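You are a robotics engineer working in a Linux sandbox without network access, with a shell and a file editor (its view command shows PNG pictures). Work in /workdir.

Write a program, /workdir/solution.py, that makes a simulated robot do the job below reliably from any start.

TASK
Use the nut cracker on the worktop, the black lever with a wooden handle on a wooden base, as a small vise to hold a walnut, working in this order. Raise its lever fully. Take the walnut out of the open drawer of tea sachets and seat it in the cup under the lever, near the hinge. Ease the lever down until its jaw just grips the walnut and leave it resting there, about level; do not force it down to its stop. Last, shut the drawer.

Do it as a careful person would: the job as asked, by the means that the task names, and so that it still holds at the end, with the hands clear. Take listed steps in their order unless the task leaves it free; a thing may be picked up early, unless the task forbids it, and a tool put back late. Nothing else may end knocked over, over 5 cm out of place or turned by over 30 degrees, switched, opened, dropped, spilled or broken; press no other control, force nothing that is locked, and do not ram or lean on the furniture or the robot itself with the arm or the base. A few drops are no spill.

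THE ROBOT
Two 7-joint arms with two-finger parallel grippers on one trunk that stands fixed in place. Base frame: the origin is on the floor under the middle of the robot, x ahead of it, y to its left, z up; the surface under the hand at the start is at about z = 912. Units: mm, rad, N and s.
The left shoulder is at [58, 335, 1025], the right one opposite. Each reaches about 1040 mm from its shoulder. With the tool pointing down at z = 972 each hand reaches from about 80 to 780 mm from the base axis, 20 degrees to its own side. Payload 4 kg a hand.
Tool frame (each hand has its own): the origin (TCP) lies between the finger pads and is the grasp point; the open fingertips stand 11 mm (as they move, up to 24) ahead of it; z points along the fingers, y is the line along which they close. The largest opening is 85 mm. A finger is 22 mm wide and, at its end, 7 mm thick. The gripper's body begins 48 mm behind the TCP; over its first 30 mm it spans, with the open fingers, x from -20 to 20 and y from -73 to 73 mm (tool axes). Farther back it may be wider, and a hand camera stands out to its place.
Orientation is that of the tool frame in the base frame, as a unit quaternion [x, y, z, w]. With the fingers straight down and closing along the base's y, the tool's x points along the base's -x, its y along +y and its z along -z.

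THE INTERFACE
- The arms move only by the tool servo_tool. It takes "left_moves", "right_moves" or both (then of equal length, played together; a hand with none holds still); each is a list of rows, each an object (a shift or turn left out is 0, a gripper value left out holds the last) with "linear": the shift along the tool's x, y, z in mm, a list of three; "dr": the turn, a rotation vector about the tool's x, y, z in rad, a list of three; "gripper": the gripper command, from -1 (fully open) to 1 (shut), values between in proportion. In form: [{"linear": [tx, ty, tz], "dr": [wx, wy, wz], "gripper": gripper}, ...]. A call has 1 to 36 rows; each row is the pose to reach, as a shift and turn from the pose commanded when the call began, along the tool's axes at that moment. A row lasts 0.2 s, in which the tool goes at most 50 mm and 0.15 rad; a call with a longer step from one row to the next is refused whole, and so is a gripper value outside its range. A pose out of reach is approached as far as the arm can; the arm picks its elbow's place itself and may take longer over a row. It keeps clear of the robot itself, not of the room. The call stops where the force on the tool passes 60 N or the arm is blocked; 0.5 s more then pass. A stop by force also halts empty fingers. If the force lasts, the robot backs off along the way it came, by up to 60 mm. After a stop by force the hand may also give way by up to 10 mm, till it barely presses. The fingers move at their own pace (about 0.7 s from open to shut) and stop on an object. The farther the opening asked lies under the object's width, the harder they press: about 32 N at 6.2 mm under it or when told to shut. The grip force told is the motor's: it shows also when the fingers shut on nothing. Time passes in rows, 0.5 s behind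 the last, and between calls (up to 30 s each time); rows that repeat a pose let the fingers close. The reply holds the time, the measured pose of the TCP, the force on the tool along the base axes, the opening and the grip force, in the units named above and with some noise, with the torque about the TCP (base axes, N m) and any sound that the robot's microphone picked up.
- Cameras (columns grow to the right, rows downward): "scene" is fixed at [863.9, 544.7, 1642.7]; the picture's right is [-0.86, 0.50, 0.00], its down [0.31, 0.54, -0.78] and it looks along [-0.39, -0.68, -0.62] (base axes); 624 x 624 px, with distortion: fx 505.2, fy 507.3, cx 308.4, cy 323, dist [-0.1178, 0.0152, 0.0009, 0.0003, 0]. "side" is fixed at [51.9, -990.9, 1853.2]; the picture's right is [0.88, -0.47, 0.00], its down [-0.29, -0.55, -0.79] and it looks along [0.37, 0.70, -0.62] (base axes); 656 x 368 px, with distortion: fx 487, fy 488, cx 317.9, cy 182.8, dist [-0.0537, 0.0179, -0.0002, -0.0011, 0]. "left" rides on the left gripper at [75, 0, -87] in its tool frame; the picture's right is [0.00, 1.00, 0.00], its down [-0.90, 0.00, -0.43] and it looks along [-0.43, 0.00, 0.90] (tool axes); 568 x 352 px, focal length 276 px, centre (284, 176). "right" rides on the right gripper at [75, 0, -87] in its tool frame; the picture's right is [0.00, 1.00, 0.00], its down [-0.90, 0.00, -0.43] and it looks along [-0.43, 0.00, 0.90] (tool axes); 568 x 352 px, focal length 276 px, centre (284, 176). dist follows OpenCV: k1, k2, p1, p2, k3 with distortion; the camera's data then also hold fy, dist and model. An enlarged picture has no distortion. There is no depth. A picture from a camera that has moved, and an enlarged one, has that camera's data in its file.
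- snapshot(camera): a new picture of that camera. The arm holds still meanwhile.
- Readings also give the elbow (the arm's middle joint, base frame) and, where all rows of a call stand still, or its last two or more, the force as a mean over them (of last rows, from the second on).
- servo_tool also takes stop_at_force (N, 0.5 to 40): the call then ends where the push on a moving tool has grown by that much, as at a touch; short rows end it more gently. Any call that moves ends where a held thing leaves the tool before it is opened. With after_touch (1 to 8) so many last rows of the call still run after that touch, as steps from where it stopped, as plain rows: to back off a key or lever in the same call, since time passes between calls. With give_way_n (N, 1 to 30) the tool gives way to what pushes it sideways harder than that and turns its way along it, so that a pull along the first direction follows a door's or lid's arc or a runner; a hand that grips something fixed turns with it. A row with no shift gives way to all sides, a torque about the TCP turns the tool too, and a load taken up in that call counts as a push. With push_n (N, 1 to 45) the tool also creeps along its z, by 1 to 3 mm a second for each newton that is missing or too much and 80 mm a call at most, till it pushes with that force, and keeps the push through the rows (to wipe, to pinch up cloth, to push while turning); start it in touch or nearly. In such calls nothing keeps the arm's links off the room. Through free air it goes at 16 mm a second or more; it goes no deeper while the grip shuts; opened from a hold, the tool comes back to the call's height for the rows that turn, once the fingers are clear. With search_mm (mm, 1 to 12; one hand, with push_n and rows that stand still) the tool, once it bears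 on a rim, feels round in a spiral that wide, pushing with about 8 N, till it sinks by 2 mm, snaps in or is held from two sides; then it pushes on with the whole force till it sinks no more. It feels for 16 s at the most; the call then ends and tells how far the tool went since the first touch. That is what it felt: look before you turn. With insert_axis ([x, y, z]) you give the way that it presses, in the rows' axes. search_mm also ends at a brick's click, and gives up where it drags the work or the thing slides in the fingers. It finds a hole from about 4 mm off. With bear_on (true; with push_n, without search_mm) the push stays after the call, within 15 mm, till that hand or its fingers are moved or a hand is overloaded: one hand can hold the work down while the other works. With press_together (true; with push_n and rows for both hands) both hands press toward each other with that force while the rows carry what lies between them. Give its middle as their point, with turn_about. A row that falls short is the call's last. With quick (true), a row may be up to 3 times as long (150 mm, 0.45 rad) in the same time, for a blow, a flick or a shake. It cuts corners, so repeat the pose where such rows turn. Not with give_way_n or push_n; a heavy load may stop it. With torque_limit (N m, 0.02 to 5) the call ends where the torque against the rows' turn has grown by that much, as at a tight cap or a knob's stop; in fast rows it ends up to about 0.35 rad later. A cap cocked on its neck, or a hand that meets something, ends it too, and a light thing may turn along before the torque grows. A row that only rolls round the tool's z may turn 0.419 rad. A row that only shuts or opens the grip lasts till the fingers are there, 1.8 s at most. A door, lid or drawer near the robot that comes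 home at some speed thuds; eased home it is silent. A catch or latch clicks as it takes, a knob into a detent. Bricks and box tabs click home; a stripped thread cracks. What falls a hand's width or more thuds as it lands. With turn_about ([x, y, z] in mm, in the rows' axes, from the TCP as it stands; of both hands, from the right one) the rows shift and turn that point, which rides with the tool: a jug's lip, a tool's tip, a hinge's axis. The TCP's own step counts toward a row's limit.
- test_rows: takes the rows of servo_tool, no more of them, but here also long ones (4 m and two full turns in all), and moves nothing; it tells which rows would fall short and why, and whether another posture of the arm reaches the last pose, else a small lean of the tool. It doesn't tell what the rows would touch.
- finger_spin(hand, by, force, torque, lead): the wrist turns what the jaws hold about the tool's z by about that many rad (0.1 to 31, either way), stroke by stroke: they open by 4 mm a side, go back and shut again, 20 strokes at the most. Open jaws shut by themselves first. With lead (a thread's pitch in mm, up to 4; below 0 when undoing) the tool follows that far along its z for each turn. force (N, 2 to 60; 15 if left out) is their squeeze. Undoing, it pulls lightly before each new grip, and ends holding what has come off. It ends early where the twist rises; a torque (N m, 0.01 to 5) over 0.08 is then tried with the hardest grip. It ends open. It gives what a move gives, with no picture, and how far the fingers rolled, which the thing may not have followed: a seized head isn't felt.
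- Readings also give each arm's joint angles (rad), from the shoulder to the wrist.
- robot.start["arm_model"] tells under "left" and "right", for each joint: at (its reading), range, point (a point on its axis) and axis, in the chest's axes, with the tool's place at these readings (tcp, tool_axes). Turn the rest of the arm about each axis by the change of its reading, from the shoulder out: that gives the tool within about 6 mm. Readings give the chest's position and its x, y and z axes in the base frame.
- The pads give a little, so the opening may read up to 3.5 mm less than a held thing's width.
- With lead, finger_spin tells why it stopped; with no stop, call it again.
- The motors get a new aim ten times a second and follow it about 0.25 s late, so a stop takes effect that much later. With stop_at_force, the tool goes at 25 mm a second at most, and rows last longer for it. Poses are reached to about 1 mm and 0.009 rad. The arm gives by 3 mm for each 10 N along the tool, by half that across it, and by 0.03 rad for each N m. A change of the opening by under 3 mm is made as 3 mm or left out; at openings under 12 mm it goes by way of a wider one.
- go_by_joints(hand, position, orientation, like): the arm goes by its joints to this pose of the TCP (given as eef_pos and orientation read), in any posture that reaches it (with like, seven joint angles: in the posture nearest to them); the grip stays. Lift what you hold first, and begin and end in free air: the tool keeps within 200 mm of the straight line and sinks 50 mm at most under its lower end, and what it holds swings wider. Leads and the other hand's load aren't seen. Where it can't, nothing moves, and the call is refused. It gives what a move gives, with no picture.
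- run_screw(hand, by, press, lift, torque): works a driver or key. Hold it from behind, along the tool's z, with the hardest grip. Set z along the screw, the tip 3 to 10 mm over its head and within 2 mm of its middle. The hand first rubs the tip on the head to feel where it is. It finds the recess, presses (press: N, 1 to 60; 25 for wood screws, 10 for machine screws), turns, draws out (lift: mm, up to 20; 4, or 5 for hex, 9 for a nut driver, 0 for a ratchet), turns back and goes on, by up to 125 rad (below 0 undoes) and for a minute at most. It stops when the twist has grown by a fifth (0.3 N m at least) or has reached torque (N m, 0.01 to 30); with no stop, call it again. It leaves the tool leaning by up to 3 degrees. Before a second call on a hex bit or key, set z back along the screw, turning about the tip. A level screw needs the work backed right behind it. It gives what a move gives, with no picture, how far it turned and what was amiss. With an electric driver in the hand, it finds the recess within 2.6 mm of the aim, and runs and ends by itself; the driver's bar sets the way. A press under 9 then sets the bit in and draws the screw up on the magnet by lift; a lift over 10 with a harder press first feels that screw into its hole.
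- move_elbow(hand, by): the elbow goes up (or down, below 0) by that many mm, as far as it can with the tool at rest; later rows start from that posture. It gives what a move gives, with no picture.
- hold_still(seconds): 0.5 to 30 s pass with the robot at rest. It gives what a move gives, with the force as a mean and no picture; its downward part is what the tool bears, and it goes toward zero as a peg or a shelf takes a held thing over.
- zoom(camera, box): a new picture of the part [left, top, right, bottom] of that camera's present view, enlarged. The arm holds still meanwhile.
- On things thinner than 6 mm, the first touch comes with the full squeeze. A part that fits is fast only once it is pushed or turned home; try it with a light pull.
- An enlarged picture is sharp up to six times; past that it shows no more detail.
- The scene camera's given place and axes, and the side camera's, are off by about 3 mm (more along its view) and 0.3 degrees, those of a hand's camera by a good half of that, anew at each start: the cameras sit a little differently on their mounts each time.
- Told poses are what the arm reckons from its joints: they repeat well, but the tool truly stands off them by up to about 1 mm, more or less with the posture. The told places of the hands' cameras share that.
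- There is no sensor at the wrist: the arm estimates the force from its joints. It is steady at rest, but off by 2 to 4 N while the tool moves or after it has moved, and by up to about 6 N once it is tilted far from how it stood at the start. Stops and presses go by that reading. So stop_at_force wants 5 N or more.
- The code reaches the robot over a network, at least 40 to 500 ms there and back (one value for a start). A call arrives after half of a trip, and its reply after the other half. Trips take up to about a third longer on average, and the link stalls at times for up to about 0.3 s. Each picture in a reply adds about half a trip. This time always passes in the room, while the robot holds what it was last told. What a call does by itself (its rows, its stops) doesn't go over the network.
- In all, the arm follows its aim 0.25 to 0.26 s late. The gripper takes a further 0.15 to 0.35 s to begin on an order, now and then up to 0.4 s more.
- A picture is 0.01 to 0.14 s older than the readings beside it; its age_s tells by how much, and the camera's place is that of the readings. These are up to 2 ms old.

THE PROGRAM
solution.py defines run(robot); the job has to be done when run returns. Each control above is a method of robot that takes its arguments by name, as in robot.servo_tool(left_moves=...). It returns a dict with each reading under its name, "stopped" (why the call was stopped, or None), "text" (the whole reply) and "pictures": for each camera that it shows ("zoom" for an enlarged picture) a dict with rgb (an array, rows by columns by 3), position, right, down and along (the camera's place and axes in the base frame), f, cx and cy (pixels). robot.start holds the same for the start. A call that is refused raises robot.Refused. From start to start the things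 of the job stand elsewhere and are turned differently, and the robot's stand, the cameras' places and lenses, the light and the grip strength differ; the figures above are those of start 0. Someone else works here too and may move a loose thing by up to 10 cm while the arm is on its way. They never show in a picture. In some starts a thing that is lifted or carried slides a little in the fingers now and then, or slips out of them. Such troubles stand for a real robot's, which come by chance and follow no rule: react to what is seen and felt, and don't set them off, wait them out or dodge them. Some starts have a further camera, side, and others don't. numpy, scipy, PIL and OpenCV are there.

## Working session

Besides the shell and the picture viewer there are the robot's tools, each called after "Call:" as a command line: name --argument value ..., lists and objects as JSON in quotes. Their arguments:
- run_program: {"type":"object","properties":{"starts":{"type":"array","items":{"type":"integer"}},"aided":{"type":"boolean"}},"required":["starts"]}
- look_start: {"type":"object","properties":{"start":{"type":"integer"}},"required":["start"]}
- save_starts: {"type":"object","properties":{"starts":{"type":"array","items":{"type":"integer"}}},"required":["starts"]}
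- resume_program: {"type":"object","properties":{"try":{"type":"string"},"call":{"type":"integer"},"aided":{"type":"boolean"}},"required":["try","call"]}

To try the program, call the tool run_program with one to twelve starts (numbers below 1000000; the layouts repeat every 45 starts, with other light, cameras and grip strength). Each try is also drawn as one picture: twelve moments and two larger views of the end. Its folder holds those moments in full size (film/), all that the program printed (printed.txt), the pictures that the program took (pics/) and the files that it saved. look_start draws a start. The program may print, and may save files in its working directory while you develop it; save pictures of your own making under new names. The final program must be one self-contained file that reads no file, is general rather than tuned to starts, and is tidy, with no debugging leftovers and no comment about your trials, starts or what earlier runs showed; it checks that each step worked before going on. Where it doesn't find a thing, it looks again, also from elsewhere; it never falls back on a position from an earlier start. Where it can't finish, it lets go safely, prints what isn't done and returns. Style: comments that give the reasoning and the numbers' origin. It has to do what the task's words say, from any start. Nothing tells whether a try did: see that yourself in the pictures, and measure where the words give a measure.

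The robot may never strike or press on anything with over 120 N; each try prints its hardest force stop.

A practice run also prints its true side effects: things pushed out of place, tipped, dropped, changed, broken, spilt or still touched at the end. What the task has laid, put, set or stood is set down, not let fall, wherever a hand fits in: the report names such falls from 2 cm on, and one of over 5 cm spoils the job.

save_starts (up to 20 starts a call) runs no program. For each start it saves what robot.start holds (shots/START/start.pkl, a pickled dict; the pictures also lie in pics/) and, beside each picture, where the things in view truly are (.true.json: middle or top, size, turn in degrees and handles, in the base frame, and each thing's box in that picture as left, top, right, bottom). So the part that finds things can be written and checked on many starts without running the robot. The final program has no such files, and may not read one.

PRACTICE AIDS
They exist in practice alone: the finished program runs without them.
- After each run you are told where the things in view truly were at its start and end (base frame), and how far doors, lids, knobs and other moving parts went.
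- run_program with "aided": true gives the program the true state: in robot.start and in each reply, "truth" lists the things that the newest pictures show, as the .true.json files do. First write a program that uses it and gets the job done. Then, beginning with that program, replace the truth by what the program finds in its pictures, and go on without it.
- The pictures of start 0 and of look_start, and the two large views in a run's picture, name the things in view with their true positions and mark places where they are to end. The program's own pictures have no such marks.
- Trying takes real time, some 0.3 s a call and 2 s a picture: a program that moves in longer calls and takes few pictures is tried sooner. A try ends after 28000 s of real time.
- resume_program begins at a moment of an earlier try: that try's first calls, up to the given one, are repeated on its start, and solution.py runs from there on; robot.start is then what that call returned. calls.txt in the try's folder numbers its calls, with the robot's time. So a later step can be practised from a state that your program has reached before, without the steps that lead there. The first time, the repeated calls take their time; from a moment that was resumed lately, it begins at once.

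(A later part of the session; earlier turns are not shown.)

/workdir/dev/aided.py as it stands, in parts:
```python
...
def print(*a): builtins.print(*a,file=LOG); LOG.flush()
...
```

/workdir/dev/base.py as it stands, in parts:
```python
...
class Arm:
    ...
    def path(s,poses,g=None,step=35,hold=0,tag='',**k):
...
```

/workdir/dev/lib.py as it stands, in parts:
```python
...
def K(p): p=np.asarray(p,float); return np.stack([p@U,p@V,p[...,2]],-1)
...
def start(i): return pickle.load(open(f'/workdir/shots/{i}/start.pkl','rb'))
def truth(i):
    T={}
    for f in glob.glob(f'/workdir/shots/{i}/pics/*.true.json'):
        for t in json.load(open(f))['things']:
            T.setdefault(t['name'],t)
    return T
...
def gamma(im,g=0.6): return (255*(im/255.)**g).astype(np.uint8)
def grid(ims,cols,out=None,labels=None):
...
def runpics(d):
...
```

```bash
cd /workdir; ls runs/008_start50 runs/008_start50/*; cat runs/008_start50/out.txt 2>/dev/null || find runs/008_start50 -name out.txt | xargs cat; cat shots/0/pics/000_scene.true.json | head -c 5000
```

```text
runs/008_start50/calls.txt
runs/008_start50/film.png
runs/008_start50/log.json
runs/008_start50/out.txt
runs/008_start50/printed.txt
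runs/008_start50/solution.py

runs/008_start50:
calls.txt
film
film.png
log.json
out.txt
pics
printed.txt
solution.py

runs/008_start50/film:
00_0s.png
01_24s.png
02_42s.png
03_54s.png
04_66s.png
05_76s.png
06_99s.png
07_115s.png
08_131s.png
09_150s.png
10_184s.png
11_202s.png

runs/008_start50/pics:
000_left.json
000_left.png
000_right.json
000_right.png
000_scene.json
000_scene.png
000_side.json
000_side.png
004_right.json
004_right.png
006_right.json
006_right.png
017_right.json
017_right.png
028_right.json
028_right.png
033_right.json
033_right.png
034_zoom.json
034_zoom.png
037_right.json
037_right.png
040_right.json
040_right.png
044_right.json
044_right.png
046_right.json
046_right.png
049_right.json
049_right.png
051_right.json
051_right.png
055_right.json
055_right.png
061_right.json
061_right.png
066_right.json
066_right.png
075_right.json
075_right.png
079_right.json
079_right.png
083_right.json
083_right.png
088_right.json
088_right.png
093_right.json
093_right.png
102_right.json
102_right.png
106_right.json
106_right.png
park     t5 p[77 438 1335] e0.5 F[0.1 0.8 -0.1] w85.2/0.1 q[0.4 -0.0 0.1 0.9 0.0 2.0 3.0] el[-194 281 1446]  
Jlook    t18 p[582 200 1141] e0.2 F[-0.7 -0.3 -1.0] w85.2/0.1 q[0.6 0.2 0.0 1.6 0.8 1.2 -1.6] el[300 -97 1434]  
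  snap look piv [795.5, 200.1, 975.0] -6.0 wal [392.4, 683.8, 766.0] 0 dr 250.0
pre      t20 p[501 201 1029] e0.8 F[-0.9 1.1 -0.7] w50.4/0.2 q[0.9 0.4 -0.0 1.9 1.1 1.2 -2.3] el[269 -31 1414]  
  snap prelever piv [795.5, 200.1, 975.0] -6.0 wal [392.4, 683.8, 766.0] 0 dr 250.0
at       t22 p[560 200 959] e0.9 F[0.1 0.6 -0.7] w50.0/0.1 q[0.7 0.5 0.0 2.0 1.2 1.0 -2.4] el[291 18 1390]  
grip     t24 p[560 200 959] e0.2 F[-0.6 0.7 0.2] w24.0/17.9 q[0.7 0.5 0.0 2.0 1.2 1.0 -2.4] el[291 18 1390]  
lift     t27 p[594 201 1101] e2.2 F[-2.3 -0.1 -0.1] w24.0/17.8 q[0.2 0.3 -0.1 1.3 0.4 1.3 -1.2] el[352 -79 1423]  
grip     t29 p[595 202 1102] e1.1 F[0.3 0.1 -0.2] w50.4/0.1 q[0.2 0.3 -0.1 1.3 0.4 1.3 -1.2] el[353 -79 1423]  
off      t31 p[569 101 1143] e1.6 F[0.7 1.1 -1.3] w50.4/0.1 q[0.2 0.1 -0.1 1.5 0.3 1.4 -1.0] el[300 -167 1444]  
Jside    t36 p[729 32 1121] e0.4 F[1.6 0.8 0.4] w50.4/0.2 q[-0.9 0.2 0.0 1.9 -1.2 1.2 0.6] el[379 -205 1432]  
grip     t38 p[728 32 1121] e0.3 F[1.7 1.0 0.3] w85.2/0.0 q[-0.9 0.2 0.0 1.9 -1.2 1.2 0.6] el[379 -205 1432]  
  snap side29 piv [794.1, 200.1, 975.0] 30.0 wal [392.4, 683.8, 766.0] 0 dr 250.0
prefork  t40 p[637 130 1094] e0.9 F[3.0 -1.1 -0.7] w40.4/0.1 q[-0.8 0.5 -0.1 1.9 -1.3 1.4 0.2] el[465 -195 1401]  
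fork     t42 p[627 196 1073] e1.2 F[1.0 0.4 0.1] w40.4/0.1 q[-0.7 0.5 -0.1 1.9 -1.4 1.3 0.2] el[480 -168 1392]  
up       t45 p[735 195 1162] e1.0 F[0.1 1.1 0.0] w40.4/0.2 q[-0.7 0.6 -0.1 1.6 -1.6 1.4 -0.5] el[520 -180 1367]  
up2      t48 p[771 196 1169] e0.8 F[-1.0 0.7 -1.2] w40.8/1.1 q[-0.7 0.7 -0.1 1.6 -1.6 1.4 -0.7] el[530 -180 1360]  
off      t50 p[759 125 1167] e1.3 F[1.4 1.1 -0.8] w40.4/0.1 q[-0.8 0.6 -0.1 1.7 -1.5 1.5 -0.7] el[518 -211 1368]  
Jside    t54 p[727 33 1161] e0.5 F[1.0 1.8 -0.2] w40.4/0.1 q[-0.9 0.2 0.0 1.8 -1.2 1.2 0.5] el[360 -204 1437]  
grip     t56 p[727 32 1161] e0.9 F[1.0 0.7 0.1] w85.2/0.1 q[-0.9 0.2 0.0 1.8 -1.2 1.2 0.5] el[360 -204 1437]  
  snap side80 piv [796.2, 200.8, 975.0] 80.0 wal [392.4, 683.8, 766.0] 0 dr 250.0
Jvia     t61 p[536 141 1105] e0.3 F[0.4 0.1 -0.3] w85.2/0.1 q[0.2 -0.1 0.0 1.9 0.1 0.8 -0.2] el[258 -226 1444]  
Jdrawer  t64 p[347 570 988] e0.5 F[1.7 -0.1 1.4] w85.2/0.0 q[0.7 0.8 -0.0 0.9 0.2 1.0 -0.3] el[296 121 1306]  
grip     t65 p[347 570 989] e0.3 F[1.3 0.5 0.7] w85.2/0.0 q[0.7 0.8 -0.0 0.9 0.2 1.0 -0.3] el[296 121 1307]  
  snap drawer piv [796.2, 200.8, 975.0] 80.0 wal [392.4, 683.8, 766.0] 0 dr 250.0
  snap drawerz piv [796.2, 200.8, 975.0] 80.0 wal [392.4, 683.8, 766.0] 0 dr 250.0
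grasp (10, 55, 0, 8, 17, np.float64(3.0)) [ 0.7  1.2  0.   1.1  2.8  0.2 -2.8]
pre      t68 p[377 598 868] e1.6 F[2.0 1.6 1.2] w50.4/0.0 q[0.8 0.9 0.2 1.5 0.2 -0.2 -0.4] el[274 145 1278]  
  snap prewal piv [796.2, 200.8, 975.0] 80.0 wal [392.4, 683.8, 766.0] 0 dr 250.0
near     t71 p[384 635 812] e1.1 F[1.3 0.6 0.8] w50.4/0.0 q[0.8 1.1 0.2 1.3 0.2 -0.2 -0.4] el[286 181 1222]  
  snap nearwal piv [796.2, 200.8, 975.0] 80.0 wal [392.4, 683.8, 766.0] 0 dr 250.0
at       t74 p[390 671 778] e0.6 F[2.4 -0.3 0.4] w50.4/0.1 q[0.8 1.2 0.2 1.2 0.2 -0.2 -0.4] el[289 203 1174]  
grip     t76 p[390 671 778] e0.9 F[2.0 1.1 0.5] w30.0/25.2 q[0.8 1.2 0.2 1.2 0.2 -0.2 -0.4] el[289 202 1174]  
  snap held piv [796.2, 200.8, 975.0] 80.0 wal [392.4, 686.6, 766.0] 1 dr 250.0
inhand [-1.2 -0.2 19.9]
out      t80 p[375 622 967] e1.6 F[1.6 0.9 0.4] w30.0/25.1 q[0.8 0.8 0.1 1.4 0.2 0.0 -0.3] el[291 112 1317]  
  snap out piv [796.2, 200.8, 975.0] 80.0 wal [376.9, 637.1, 955.0] 1 dr 250.0
carry    t85 p[656 202 994] e1.8 F[-0.1 1.4 -0.7] w30.0/25.0 q[1.3 0.9 1.4 1.9 -0.2 0.4 -0.9] el[126 105 1284]  
  snap precup piv [796.2, 200.8, 975.0] 80.0 wal [671.8, 202.2, 982.0] 1 dr 250.0
inhand [-1.  -0.5 19.6]
over     t88 p[735 200 985] e0.5 F[-0.3 1.0 -0.7] w29.1/23.9 q[1.0 0.9 1.3 1.8 -0.2 0.3 -0.8] el[202 131 1286]  
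  snap over piv [796.2, 200.8, 975.0] 80.0 wal [751.7, 200.1, 973.0] 2 dr 250.0
d0       t89 p[736 200 971] e0.9 F[0.6 2.1 -0.8] w29.1/23.6 q[1.0 0.9 1.3 1.8 -0.2 0.3 -0.8] el[204 136 1279]  
down     t92 p[736 200 965] e3.3 F[-0.5 0.2 -0.8] w29.1/24.1 q[1.0 0.9 1.2 1.8 -0.2 0.3 -0.8] el[206 138 1278] stopped in row 10 (right hand): the force on the tool changed by as much as was asked; the commanded pose now lies on the row's line, as far along as the tool got 
  snap down piv [796.2, 200.8, 975.0] 80.0 wal [751.7, 200.1, 953.0] 2 dr 250.0
grip     t94 p[735 200 965] e0.2 F[0.2 1.6 -0.2] w33.2/0.4 q[1.0 0.9 1.2 1.8 -0.2 0.3 -0.8] el[206 138 1278]  
grip     t97 p[735 200 965] e0.1 F[0.4 1.1 -0.9] w46.0/0.0 q[1.0 0.9 1.2 1.8 -0.2 0.3 -0.8] el[206 138 1278]  
off      t99 p[686 201 1024] e0.5 F[-0.8 0.2 0.0] w46.0/0.0 q[1.2 0.8 1.4 1.8 -0.2 0.4 -0.8] el[153 101 1302]  
  snap placed piv [796.2, 200.8, 975.0] 80.0 wal [750.9, 199.4, 951.0] 0 dr 250.0
off      t101 p[627 70 1083] e1.1 F[-0.5 0.8 -0.9] w60.0/0.2 q[1.7 0.6 1.9 2.2 -0.0 0.4 -0.7] el[89 -18 1360]  
Jside    t108 p[729 33 1162] e0.5 F[1.6 0.2 -0.4] w60.0/0.1 q[-0.8 0.2 0.1 1.8 -1.2 1.2 0.5] el[362 -201 1437]  
grip     t110 p[729 33 1162] e0.1 F[1.7 0.1 -0.4] w85.2/0.2 q[-0.8 0.2 0.1 1.8 -1.2 1.2 0.5] el[362 -201 1437]  
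  snap side80b piv [796.2, 200.8, 975.0] 80.0 wal [750.9, 199.4, 951.0] 0 dr 250.0
prefork  t114 p[762 126 1167] e0.5 F[2.2 0.2 0.0] w40.8/0.2 q[-0.8 0.6 -0.1 1.6 -1.5 1.5 -0.7] el[521 -209 1366]  
fork     t115 p[762 197 1166] e1.0 F[1.8 0.6 -0.4] w40.8/0.0 q[-0.7 0.6 -0.1 1.6 -1.6 1.4 -0.7] el[526 -178 1363]  
down     t119 p[621 194 1062] e0.7 F[1.9 -0.4 0.8] w40.8/0.1 q[-0.6 0.5 -0.1 1.9 -1.4 1.2 0.3] el[476 -166 1394]  
off      t121 p[637 130 1089] e0.9 F[1.9 0.8 0.2] w40.8/0.0 q[-0.8 0.5 -0.1 1.9 -1.3 1.4 0.2] el[462 -191 1402]  
Jside    t123 p[730 32 1120] e0.6 F[1.5 1.1 1.6] w40.8/0.1 q[-0.8 0.3 0.1 1.9 -1.3 1.2 0.6] el[382 -202 1432]  
grip     t124 p[729 33 1120] e0.5 F[0.8 2.8 0.6] w85.2/0.0 q[-0.8 0.3 0.1 1.9 -1.2 1.2 0.6] el[380 -202 1432]  
  snap side28 piv [796.2, 200.8, 975.0] 28.1 wal [750.9, 199.4, 951.0] 0 dr 250.0
Jbeside  t131 p[617 100 1138] e0.6 F[-0.3 0.8 -1.4] w85.2/0.1 q[0.1 0.1 -0.1 1.6 0.5 1.2 -1.1] el[301 -167 1444]  
prepush  t132 p[616 202 1137] e1.1 F[0.6 0.5 -0.5] w0.0/20.2 q[0.3 0.3 -0.0 1.4 0.5 1.3 -1.2] el[334 -86 1428]  
  snap prepush piv [796.2, 200.8, 975.0] 28.1 wal [750.9, 199.4, 951.0] 0 dr 250.0
push     t135 p[578 200 1044] e0.9 F[-0.2 0.1 -0.5] w0.0/20.8 q[0.4 0.3 -0.0 1.6 0.6 1.1 -1.5] el[328 -76 1426]  
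ease     t141 p[574 201 1010] e8.7 F[-0.2 0.1 2.1] w0.0/16.0 q[0.4 0.3 -0.0 1.7 0.6 1.0 -1.5] el[330 -64 1422] stopped in row 23 (right hand): the force on the tool changed by as much as was asked; the commanded pose now lies on the row's line, as far along as the tool got 
  snap pushing piv [796.2, 200.8, 975.0] -0.6 wal [750.9, 199.4, 951.0] 0 dr 250.0
off      t143 p[574 100 1090] e1.0 F[-0.6 2.1 -1.1] w60.4/0.1 q[0.3 0.1 0.0 1.8 0.5 1.1 -1.3] el[290 -174 1445]  
Jside    t150 p[729 32 1098] e1.0 F[0.7 0.6 0.1] w60.4/0.1 q[-0.9 0.3 0.0 1.9 -1.3 1.1 0.7] el[394 -206 1428]  
grip     t152 p[729 32 1098] e0.1 F[0.6 0.6 0.1] w85.2/0.1 q[-0.9 0.3 0.0 1.9 -1.3 1.1 0.7] el[394 -206 1428]  
  snap side0 piv [796.2, 200.8, 975.0] -0.4 wal [750.9, 199.4, 951.0] 0 dr 250.0
Jvia     t157 p[536 141 1105] e0.4 F[0.6 1.3 0.1] w85.2/0.0 q[0.1 -0.1 -0.1 1.9 0.1 0.8 -0.2] el[257 -223 1444]  
Jdview   t162 p[247 512 978] e0.2 F[2.4 1.3 0.7] w85.2/0.0 q[1.2 0.8 0.0 1.3 1.1 0.9 -1.5] el[172 82 1328]  
grip     t163 p[247 512 979] e0.4 F[2.4 1.3 0.7] w85.2/0.1 q[1.2 0.8 0.0 1.3 1.1 0.9 -1.5] el[172 82 1328]  
  snap dview piv [796.2, 200.8, 975.0] -0.4 wal [750.9, 199.4, 951.0] 0 dr 250.0
Jabove   t173 p[150 497 945] e0.4 F[0.7 -0.8 -0.4] w85.2/0.1 q[1.2 1.0 -0.0 0.8 0.6 1.4 1.5] el[135 130 1259]  
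predr    t175 p[149 496 815] e0.8 F[1.2 0.1 1.4] w0.0/20.3 q[1.2 1.1 0.0 0.9 0.7 1.1 1.4] el[120 154 1208]  
touch    t178 p[202 497 814] e2.6 F[-3.1 -1.1 0.1] w0.0/20.5 q[1.1 1.1 0.0 1.0 0.7 1.0 1.4] el[153 156 1230]  
shut     t182 p[412 495 811] e1.5 F[-2.6 1.9 0.4] w0.0/20.8 q[1.1 1.0 0.3 1.4 1.0 0.6 1.1] el[173 158 1237]  
home0    t184 p[435 495 811] e1.5 F[0.1 1.0 0.7] w0.0/20.6 q[1.1 1.0 0.3 1.4 1.0 0.6 1.1] el[185 161 1237]  ['heard: thud']
home     t189 p[441 494 811] e12.4 F[-1.3 -0.0 -0.2] w0.0/20.4 q[1.0 1.0 0.3 1.4 1.0 0.6 1.1] el[192 161 1240] stopped in row 18 (right hand): the force on the tool changed by as much as was asked; the commanded pose now lies on the row's line, as far along as the tool got 
  snap home piv [796.2, 200.8, 975.0] -0.4 wal [750.9, 199.4, 951.0] 0 dr -0.0
off      t192 p[281 495 990] e1.5 F[0.5 -0.1 -1.4] w84.8/0.1 q[1.2 0.8 0.2 1.1 0.8 1.1 1.4] el[159 94 1311]  
Jdview   t202 p[248 512 978] e1.0 F[0.2 0.8 0.1] w84.8/0.1 q[1.2 0.8 0.0 1.3 1.1 0.9 -1.6] el[172 83 1327]  
  snap shut piv [796.2, 200.8, 975.0] -0.4 wal [750.9, 199.4, 951.0] 0 dr -0.0
{"time_s": 0.0, "things": [{"name": "nut cracker lever", "centre": [543.0, -287.0, 961.0], "handles": [[493.0, -237.0, 953.0]], "moves": "turns", "axis": [0.71, 0.71, 0.0], "pivot": [639.0, -383.0, 975.0], "now": -6.0, "shut_open": [-6.0, 80.0], "box": [181, 294, 295, 332]}, {"name": "walnut", "centre": [643.0, 124.0, 766.0], "size": [36.0, 31.0, 31.0], "yaw": -122.0, "tilt": 0, "foot_top_z": [751.0, 782.0], "box": [287, 524, 302, 544]}, {"name": "nut cracker cup", "top": [607.0, -351.0, 935.0], "size": [40.0, 40.0], "yaw": -135.0}, {"name": "toaster drawer", "centre": [670.0, 103.0, 771.0], "handles": [[520.0, 253.0, 786.0]], "moves": "slides", "axis": [-0.71, 0.71, 0.0], "now": 250.0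, "shut_open": [0.0, 340.0], "box": [204, 454, 395, 640]}, {"name": "tea sachet", "centre": [540.0, 131.0, 749.0], "size": [62.0, 70.0, 3.0], "yaw": -132.0, "tilt": 0, "foot_top_z": [748.0, 751.0], "box": [323, 499, 363, 534]}, {"name": "tea sachet", "centre": [592.0, 182.0, 749.0], "size": [62.0, 70.0, 3.0], "yaw": -135.0, "tilt": 0, "foot_top_z": [748.0, 751.0], "box": [312, 530, 357, 571]}, {"name": "tea sachet", "centre": [641.0, 234.0, 749.0], "size": [62.0, 70.0, 3.0], "yaw": -134.0, "tilt": 0, "foot_top_z": [748.0, 751.0], "box": [306, 566, 350, 601]}, {"name": "nut cracker", "centre": [558.0, -302.0, 950.0], "size": [100.0, 295.0, 76.0], "yaw": -135.0, "tilt": 0, "foot_top_z": [912.0, 988.0], "box": [166, 288, 304, 354]}, {"name": "tea sachet", "centre": [597.0, 73.0, 749.0], "size": [62.0, 70.0, 3.0], "yaw": -131.0, "tilt": 0, "foot_top_z": [748.0, 751.0], "box": [282, 489, 323, 524]}, {"name": "tea sachet", "centre": [650.0, 125.0, 749.0], "size": [62.0, 70.0, 3.0], "yaw": -132.0, "tilt": 0, "foot_top_z": [748.0, 751.0], "box": [269, 521, 314, 559]}, {"name": "tea sachet", "centre": [700.0, 174.0, 749.0], "size": [62.0, 70.0, 3.0], "yaw": -137.0, "tilt": 0, "foot_top_z": [748.0, 751.0], "box": [258, 554, 305, 588]}]}
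```

```bash
cd /workdir; cat > dev/t2.py <<'E'
import sys; sys.path.insert(0,'dev')
from lib import *
P=runpics('runs/008_start50')
ims=[];lab=[]
for t,p in P.items():
    ims.append(cv2.resize(gamma(p['rgb'],0.8),(426,264),interpolation=cv2.INTER_AREA));lab.append(t)
grid(ims,4,'dev/o.png',lab)
E
python3 dev/t2.py
```

```text
(no output)
```

View /workdir/dev/o.png

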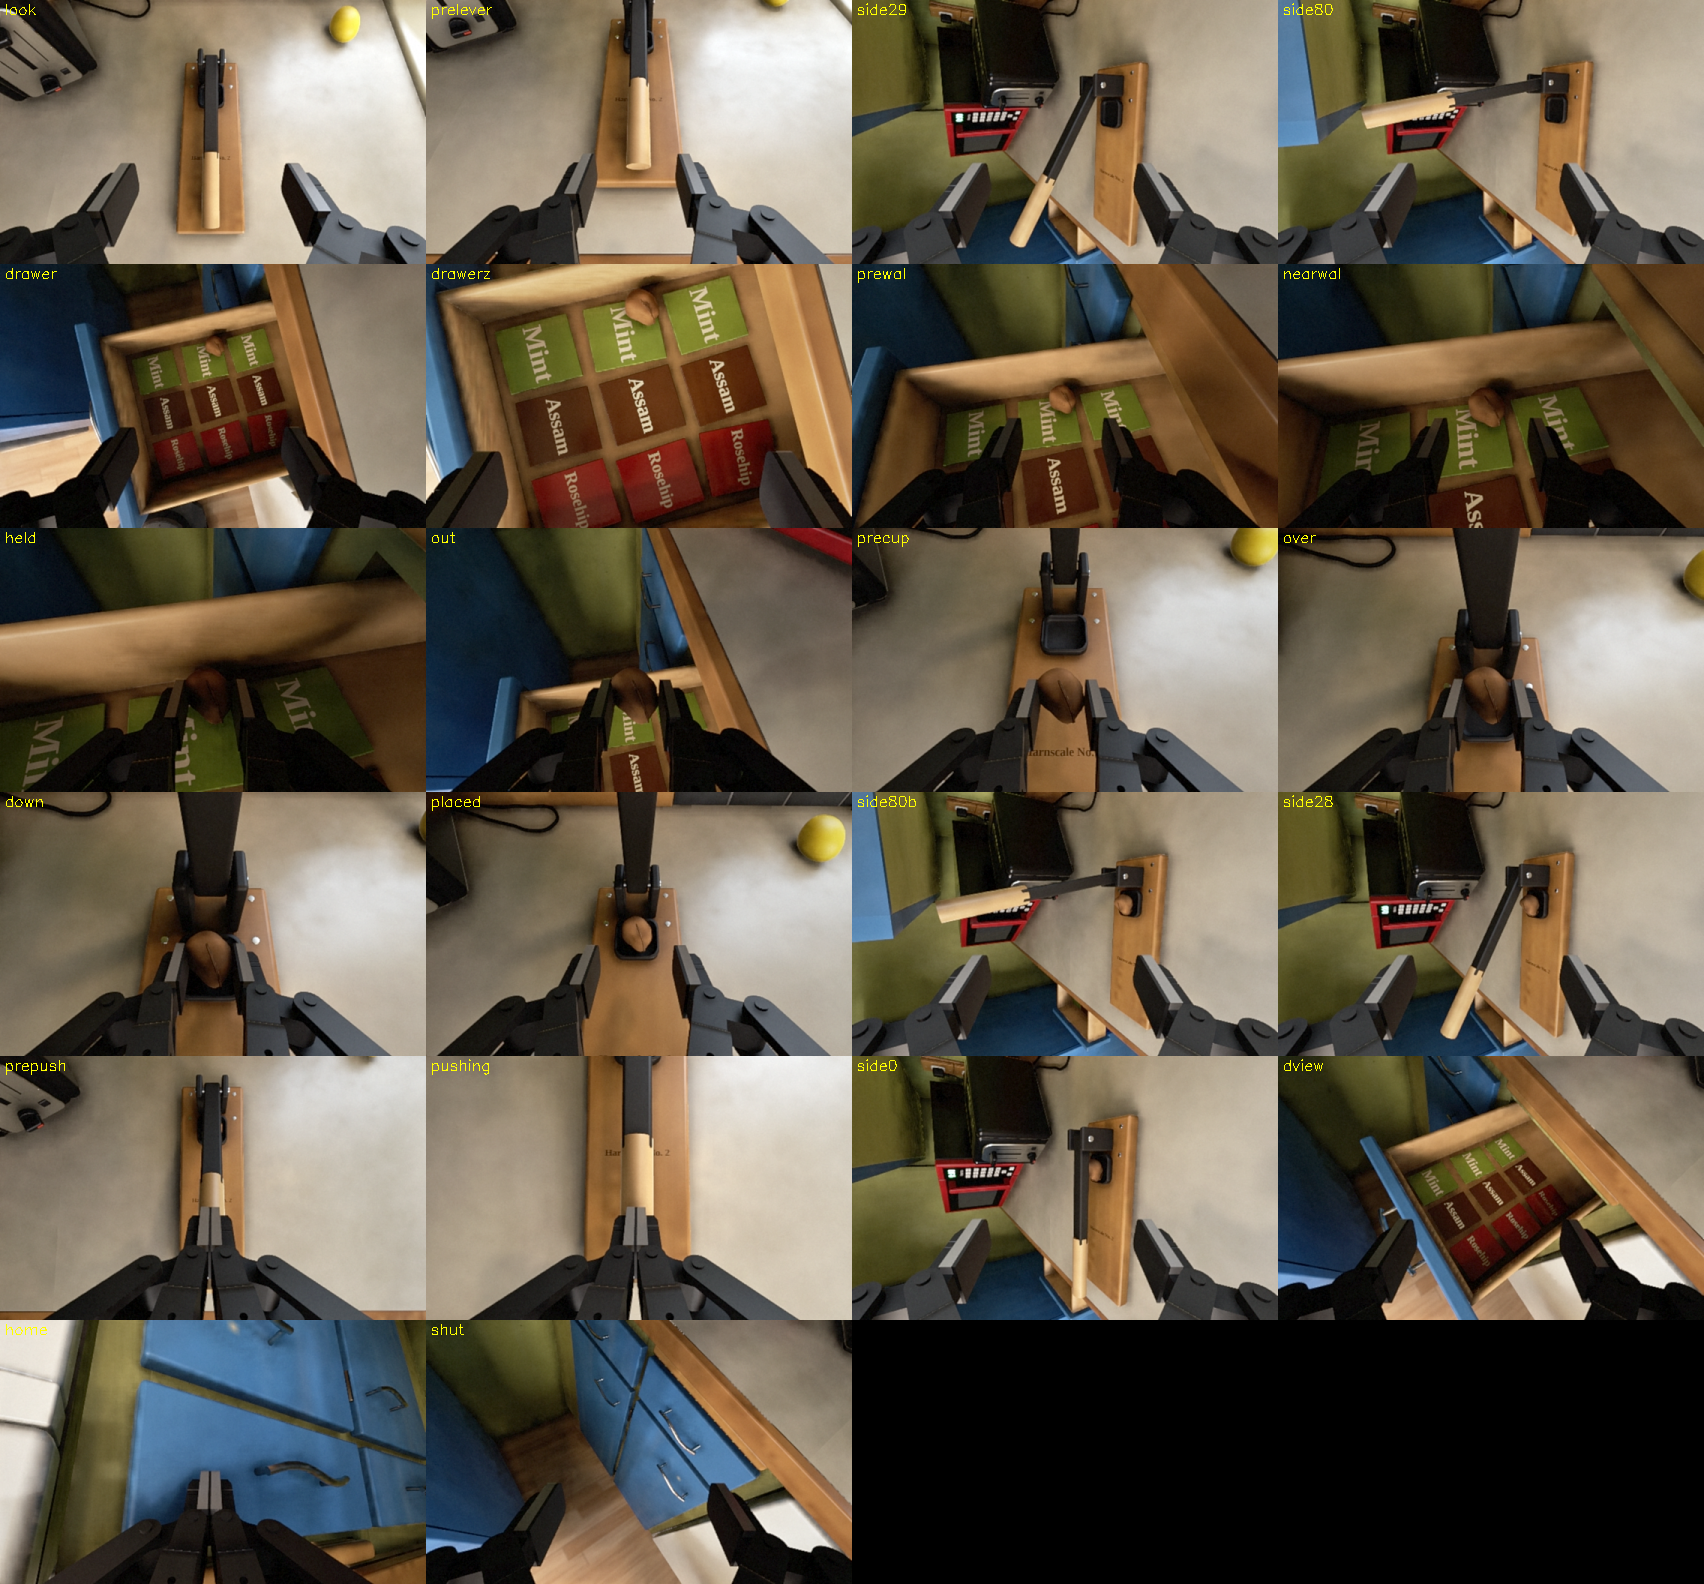

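```bash
cd /workdir; cat > dev/t2.py <<'E'
import sys; sys.path.insert(0,'dev')
from lib import *
ims=[];lab=[]
for i in range(0,45,3):
    s=start(i); p=s['pictures']['scene']
    ims.append(cv2.resize(gamma(p['rgb'],0.9),(390,390),interpolation=cv2.INTER_AREA));lab.append(str(i)+' '+','.join(s['pictures'].keys()))
grid(ims,5,'dev/o.png',lab)
for i in range(45):
    s=start(i);T=truth(i)
    print(i,list(s['pictures']),np.round(s['right_eef_pos']),np.round(s['left_eef_pos']),np.round(s['pictures']['scene']['position']),'piv',K(T['nut cracker lever']['pivot']).round() if 'nut cracker lever' in T else None,'D',K(T['toaster drawer']['centre']).round() if 'toaster drawer' in T else None)
print({k:(v if k!='rgb' else v.shape) for k,v in start(0)['pictures']['scene'].items()})
print({k:(v if k!='rgb' else v.shape) for k,v in start(0)['pictures']['right'].items()})
E
python3 dev/t2.py
```

```text
0 ['scene', 'right', 'left', 'side'] [ 349. -300. 1281.] [ 485.  227. 1130.] [ 864.  545. 1643.] piv [723. 181. 975.] D [401. 547. 771.]
1 ['scene', 'right', 'left', 'side'] [ 374. -336. 1129.] [ 373.  336. 1129.] [ 791.  582. 1736.] piv [723. 338. 975.] D [401. 596. 771.]
2 ['scene', 'right', 'left', 'side'] [ 374. -335. 1130.] [ 374.  335. 1129.] [1066.  467. 1561.] piv [722. 308. 975.] D [401. 596. 771.]
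3 ['scene', 'right', 'left', 'side'] [ 302. -225. 1281.] [ 373.  335. 1129.] [-708. -827. 1918.] piv [792. 201. 975.] D [401. 596. 771.]
4 ['scene', 'right', 'left', 'side'] [ 345. -305. 1281.] [ 485.  227. 1129.] [ -54. -903. 1799.] piv [740. 150. 975.] D [450. 547. 771.]
5 ['scene', 'right', 'left', 'side'] [ 292. -237. 1281.] [ 374.  335. 1129.] [ 747.  497. 1862.] piv [795. 200. 975.] D [401. 596. 771.]
6 ['scene', 'right', 'left', 'side'] [ 320. -196. 1282.] [ 374.  336. 1130.] [ 776.  625. 1670.] piv [722. 327. 975.] D [401. 596. 771.]
7 ['scene', 'right', 'left', 'side'] [ 305. -221. 1281.] [ 485.  227. 1130.] [ 995.  325. 1734.] piv [772. 270. 975.] D [450. 547. 771.]
8 ['scene', 'right', 'left', 'side'] [ 338. -311. 1281.] [ 373.  335. 1129.] [ 850.  562. 1697.] piv [723. 116. 975.] D [401. 596. 771.]
9 ['scene', 'right', 'left', 'side'] [ 339. -311. 1282.] [ 373.  336. 1129.] [1060.  482. 1662.] piv [852. 200. 975.] D [401. 596. 771.]
10 ['scene', 'right', 'left', 'side'] [ 333. -174. 1281.] [ 374.  335. 1129.] [1013.  525. 1642.] piv [682. 200. 975.] D [401. 596. 771.]
11 ['scene', 'right', 'left', 'side'] [ 323. -192. 1281.] [ 374.  335. 1129.] [ 908.  385. 1800.] piv [722. 252. 975.] D [401. 596. 771.]
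12 ['scene', 'right', 'left', 'side'] [ 329. -183. 1281.] [ 374.  335. 1129.] [ 789.  551. 1799.] piv [722. 257. 975.] D [401. 596. 771.]
13 ['scene', 'right', 'left', 'side'] [ 344. -305. 1282.] [ 373.  336. 1130.] [ 940.  531. 1697.] piv [809. 201. 975.] D [401. 596. 771.]
14 ['scene', 'right', 'left', 'side'] [ 318. -200. 1282.] [ 373.  336. 1129.] [ 999.  565. 1646.] piv [773. 200. 975.] D [401. 596. 771.]
15 ['scene', 'right', 'left', 'side'] [ 334. -315. 1282.] [ 374.  335. 1130.] [ 832.  446. 1799.] piv [722. 120. 975.] D [401. 596. 771.]
16 ['scene', 'right', 'left', 'side'] [ 295. -234. 1281.] [ 373.  336. 1129.] [1039.  382. 1754.] piv [828. 200. 975.] D [401. 596. 771.]
17 ['scene', 'right', 'left', 'side'] [ 334. -316. 1282.] [ 374.  336. 1130.] [ 247.  568. 1734.] piv [876. 200. 975.] D [401. 596. 771.]
18 ['scene', 'right', 'left', 'side'] [ 294. -234. 1282.] [ 374.  335. 1129.] [ 809.  486. 1842.] piv [801. 200. 975.] D [401. 596. 771.]
19 ['scene', 'right', 'left', 'side'] [ 374. -336. 1130.] [ 374.  336. 1130.] [1007.  224. 1771.] piv [722. 293. 975.] D [401. 596. 771.]
20 ['scene', 'right', 'left', 'side'] [ 298. -229. 1281.] [ 374.  336. 1129.] [1057.  407. 1715.] piv [692. 200. 975.] D [401. 596. 771.]
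21 ['scene', 'right', 'left', 'side'] [ 288. -243. 1281.] [ 485.  228. 1130.] [ 916.  558. 1550.] piv [771. 217. 975.] D [450. 547. 771.]
22 ['scene', 'right', 'left', 'side'] [ 351. -297. 1281.] [ 374.  336. 1129.] [ 925.  553. 1696.] piv [835. 200. 975.] D [401. 596. 771.]
23 ['scene', 'right', 'left', 'side'] [ 374. -335. 1129.] [ 374.  336. 1129.] [1082.  518. 1588.] piv [722. 289. 975.] D [401. 596. 771.]
24 ['scene', 'right', 'left', 'side'] [ 310. -339. 1281.] [ 485.  227. 1129.] [1011.  514. 1547.] piv [865. 150. 975.] D [450. 547. 771.]
25 ['scene', 'right', 'left', 'side'] [ 306. -220. 1282.] [ 374.  335. 1130.] [ 761.  582. 1740.] piv [753. 200. 975.] D [401. 596. 771.]
26 ['scene', 'right', 'left', 'side'] [ 293. -237. 1281.] [ 374.  335. 1129.] [ 982.  634. 1598.] piv [782. 199. 975.] D [401. 596. 771.]
27 ['scene', 'right', 'left', 'side'] [ 313. -209. 1281.] [ 374.  335. 1130.] [1112.  438. 1555.] piv [722. 295. 975.] D [401. 596. 771.]
28 ['scene', 'right', 'left', 'side'] [ 320. -198. 1282.] [ 374.  336. 1130.] [1078.  386. 1658.] piv [722. 342. 975.] D [401. 596. 771.]
29 ['scene', 'right', 'left', 'side'] [ 299. -228. 1282.] [ 485.  227. 1130.] [ 993.  543. 1549.] piv [771. 224. 975.] D [450. 547. 771.]
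30 ['scene', 'right', 'left', 'side'] [ 342. -306. 1281.] [ 374.  335. 1130.] [ 853.  604. 1655.] piv [722. 148. 975.] D [401. 596. 771.]
31 ['scene', 'right', 'left', 'side'] [ 305. -221. 1281.] [ 374.  335. 1129.] [ 926.  391. 1812.] piv [722. 254. 975.] D [401. 596. 771.]
32 ['scene', 'right', 'left', 'side'] [ 333. -176. 1281.] [ 373.  336. 1129.] [ 923.  371. 1808.] piv [722. 295. 975.] D [401. 596. 771.]
33 ['scene', 'right', 'left', 'side'] [ 316. -204. 1282.] [ 374.  335. 1130.] [1107.  453. 1723.] piv [820. 200. 975.] D [401. 596. 771.]
34 ['scene', 'right', 'left', 'side'] [ 296. -232. 1281.] [ 373.  336. 1129.] [ 826.  512. 1790.] piv [722. 153. 975.] D [401. 596. 771.]
35 ['scene', 'right', 'left', 'side'] [ 327. -186. 1281.] [ 485.  227. 1129.] [1118.  433. 1558.] piv [772. 260. 975.] D [450. 547. 771.]
36 ['scene', 'right', 'left', 'side'] [ 344. -306. 1282.] [ 374.  335. 1130.] [ 310.  521. 1826.] piv [722. 149. 975.] D [401. 596. 771.]
37 ['scene', 'right', 'left', 'side'] [ 328. -322. 1281.] [ 485.  227. 1129.] [  76. -738. 1526.] piv [827. 150. 975.] D [450. 547. 771.]
38 ['scene', 'right', 'left', 'side'] [ 311. -211. 1282.] [ 374.  336. 1129.] [ 852.  519. 1773.] piv [722. 142. 975.] D [401. 596. 771.]
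39 ['scene', 'right', 'left', 'side'] [ 294. -236. 1280.] [ 485.  227. 1129.] [1046.  486. 1553.] piv [722. 120. 975.] D [401. 547. 771.]
40 ['scene', 'right', 'left', 'side'] [ 290. -239. 1281.] [ 486.  227. 1130.] [ 794.  547. 1682.] piv [722. 209. 975.] D [401. 547. 771.]
41 ['scene', 'right', 'left', 'side'] [ 302. -225. 1281.] [ 374.  336. 1130.] [ 888.  363. 1866.] piv [722. 114. 975.] D [401. 596. 771.]
42 ['scene', 'right', 'left', 'side'] [ 309. -215. 1282.] [ 485.  227. 1130.] [ 731.  454. 1764.] piv [772. 269. 975.] D [450. 547. 771.]
43 ['scene', 'right', 'left', 'side'] [ 373. -335. 1129.] [ 374.  335. 1129.] [1041.  434. 1677.] piv [722. 281. 975.] D [401. 596. 771.]
44 ['scene', 'right', 'left', 'side'] [ 309. -214. 1282.] [ 373.  335. 1129.] [1074.  504. 1695.] piv [798. 200. 975.] D [401. 596. 771.]
{'position': array([ 863.9,  544.7, 1642.7]), 'right': array([-0.8647,  0.5022,  0.    ]), 'down': array([ 0.3134,  0.5396, -0.7814]), 'along': array([-0.3925, -0.6757, -0.624 ]), 'f': 505.2, 'cx': 308.4, 'cy': 323.0, 'fy': 507.3, 'dist': array([-0.1178,  0.0152,  0.0009,  0.0003,  0.    ]), 'model': 'radial', 'age_s': 0.038, 'rgb': (624, 624, 3)}
{'position': array([ 274.1, -299.6, 1368.6]), 'right': array([-2.0e-04,  1.0e+00, -2.3e-03]), 'down': array([0.902 , 0.0011, 0.4318]), 'along': array([ 0.4318, -0.002 , -0.902 ]), 'f': 276.0, 'cx': 284.0, 'cy': 176.0, 'age_s': 0.032, 'rgb': (352, 568, 3)}
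```

View /workdir/dev/o.png

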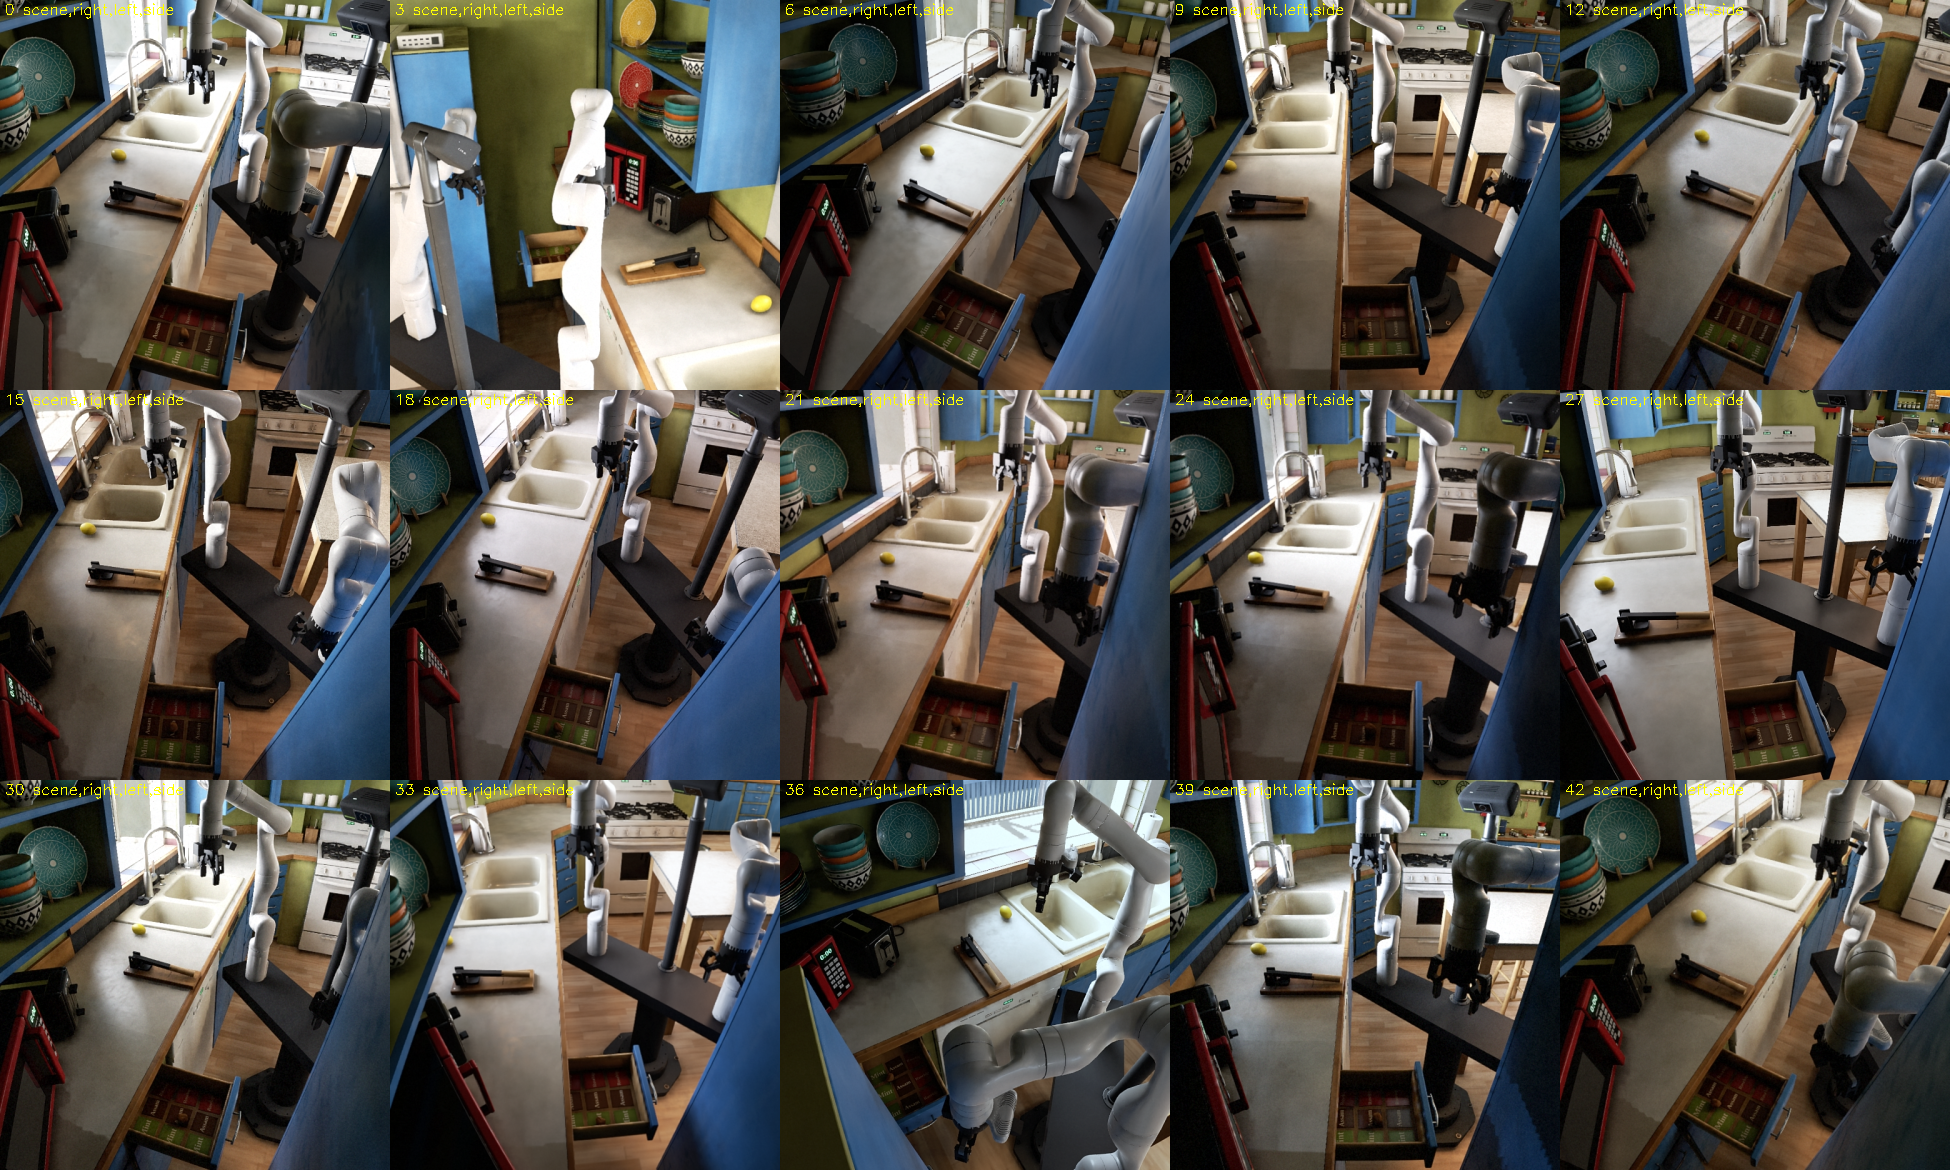

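```bash
cd /workdir; cat > dev/t2.py <<'E'
import sys; sys.path.insert(0,'dev')
from lib import *
ims=[];lab=[]
for i in range(0,45):
    s=start(i); p=s['pictures']['right']
    ims.append(cv2.resize(gamma(p['rgb'],0.9),(284,176),interpolation=cv2.INTER_AREA));lab.append(str(i))
grid(ims,7,'dev/o.png',lab)
E
python3 dev/t2.py
```

```text
(no output)
```

View /workdir/dev/o.png

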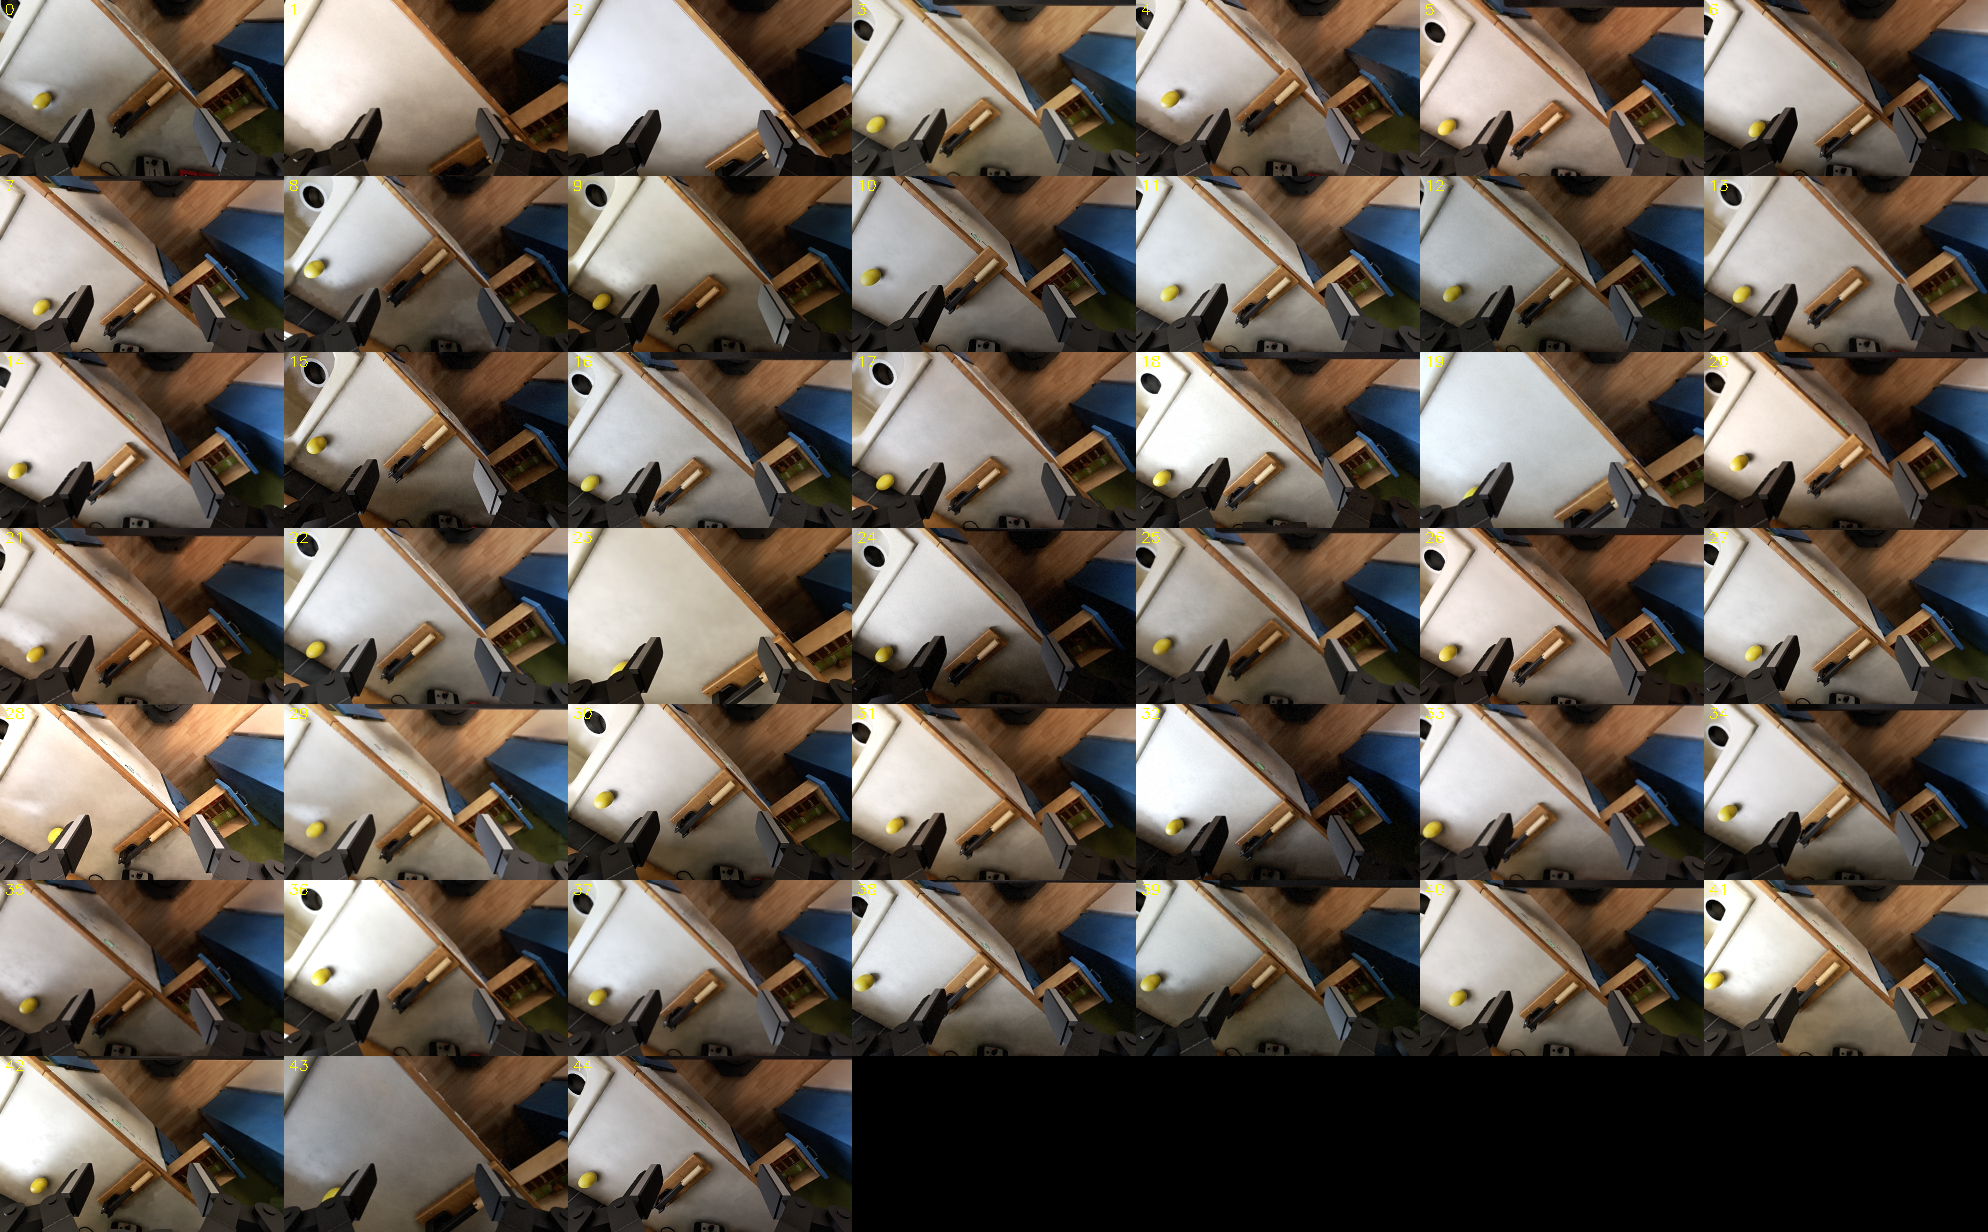

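```bash
cd /workdir; cat > dev/t2.py <<'E'
import sys; sys.path.insert(0,'dev')
from lib import *
runs=['007_start17']+['008_start%d'%i for i in (86,55,73,69,65,50)]
tags=sys.argv[1].split(',')
ims=[];lab=[]
for r in runs:
    P=runpics('runs/'+r)
    for t in tags:
        if t in P: ims.append(cv2.resize(gamma(P[t]['rgb'],0.8),(426,264),interpolation=cv2.INTER_AREA))
        else: ims.append(np.zeros((264,426,3),np.uint8))
        lab.append(r[4:]+' '+t)
grid(ims,len(tags),'dev/o.png',lab)
E
python3 dev/t2.py drawer,drawerz,prewal,nearwal
```

```text
(no output)
```

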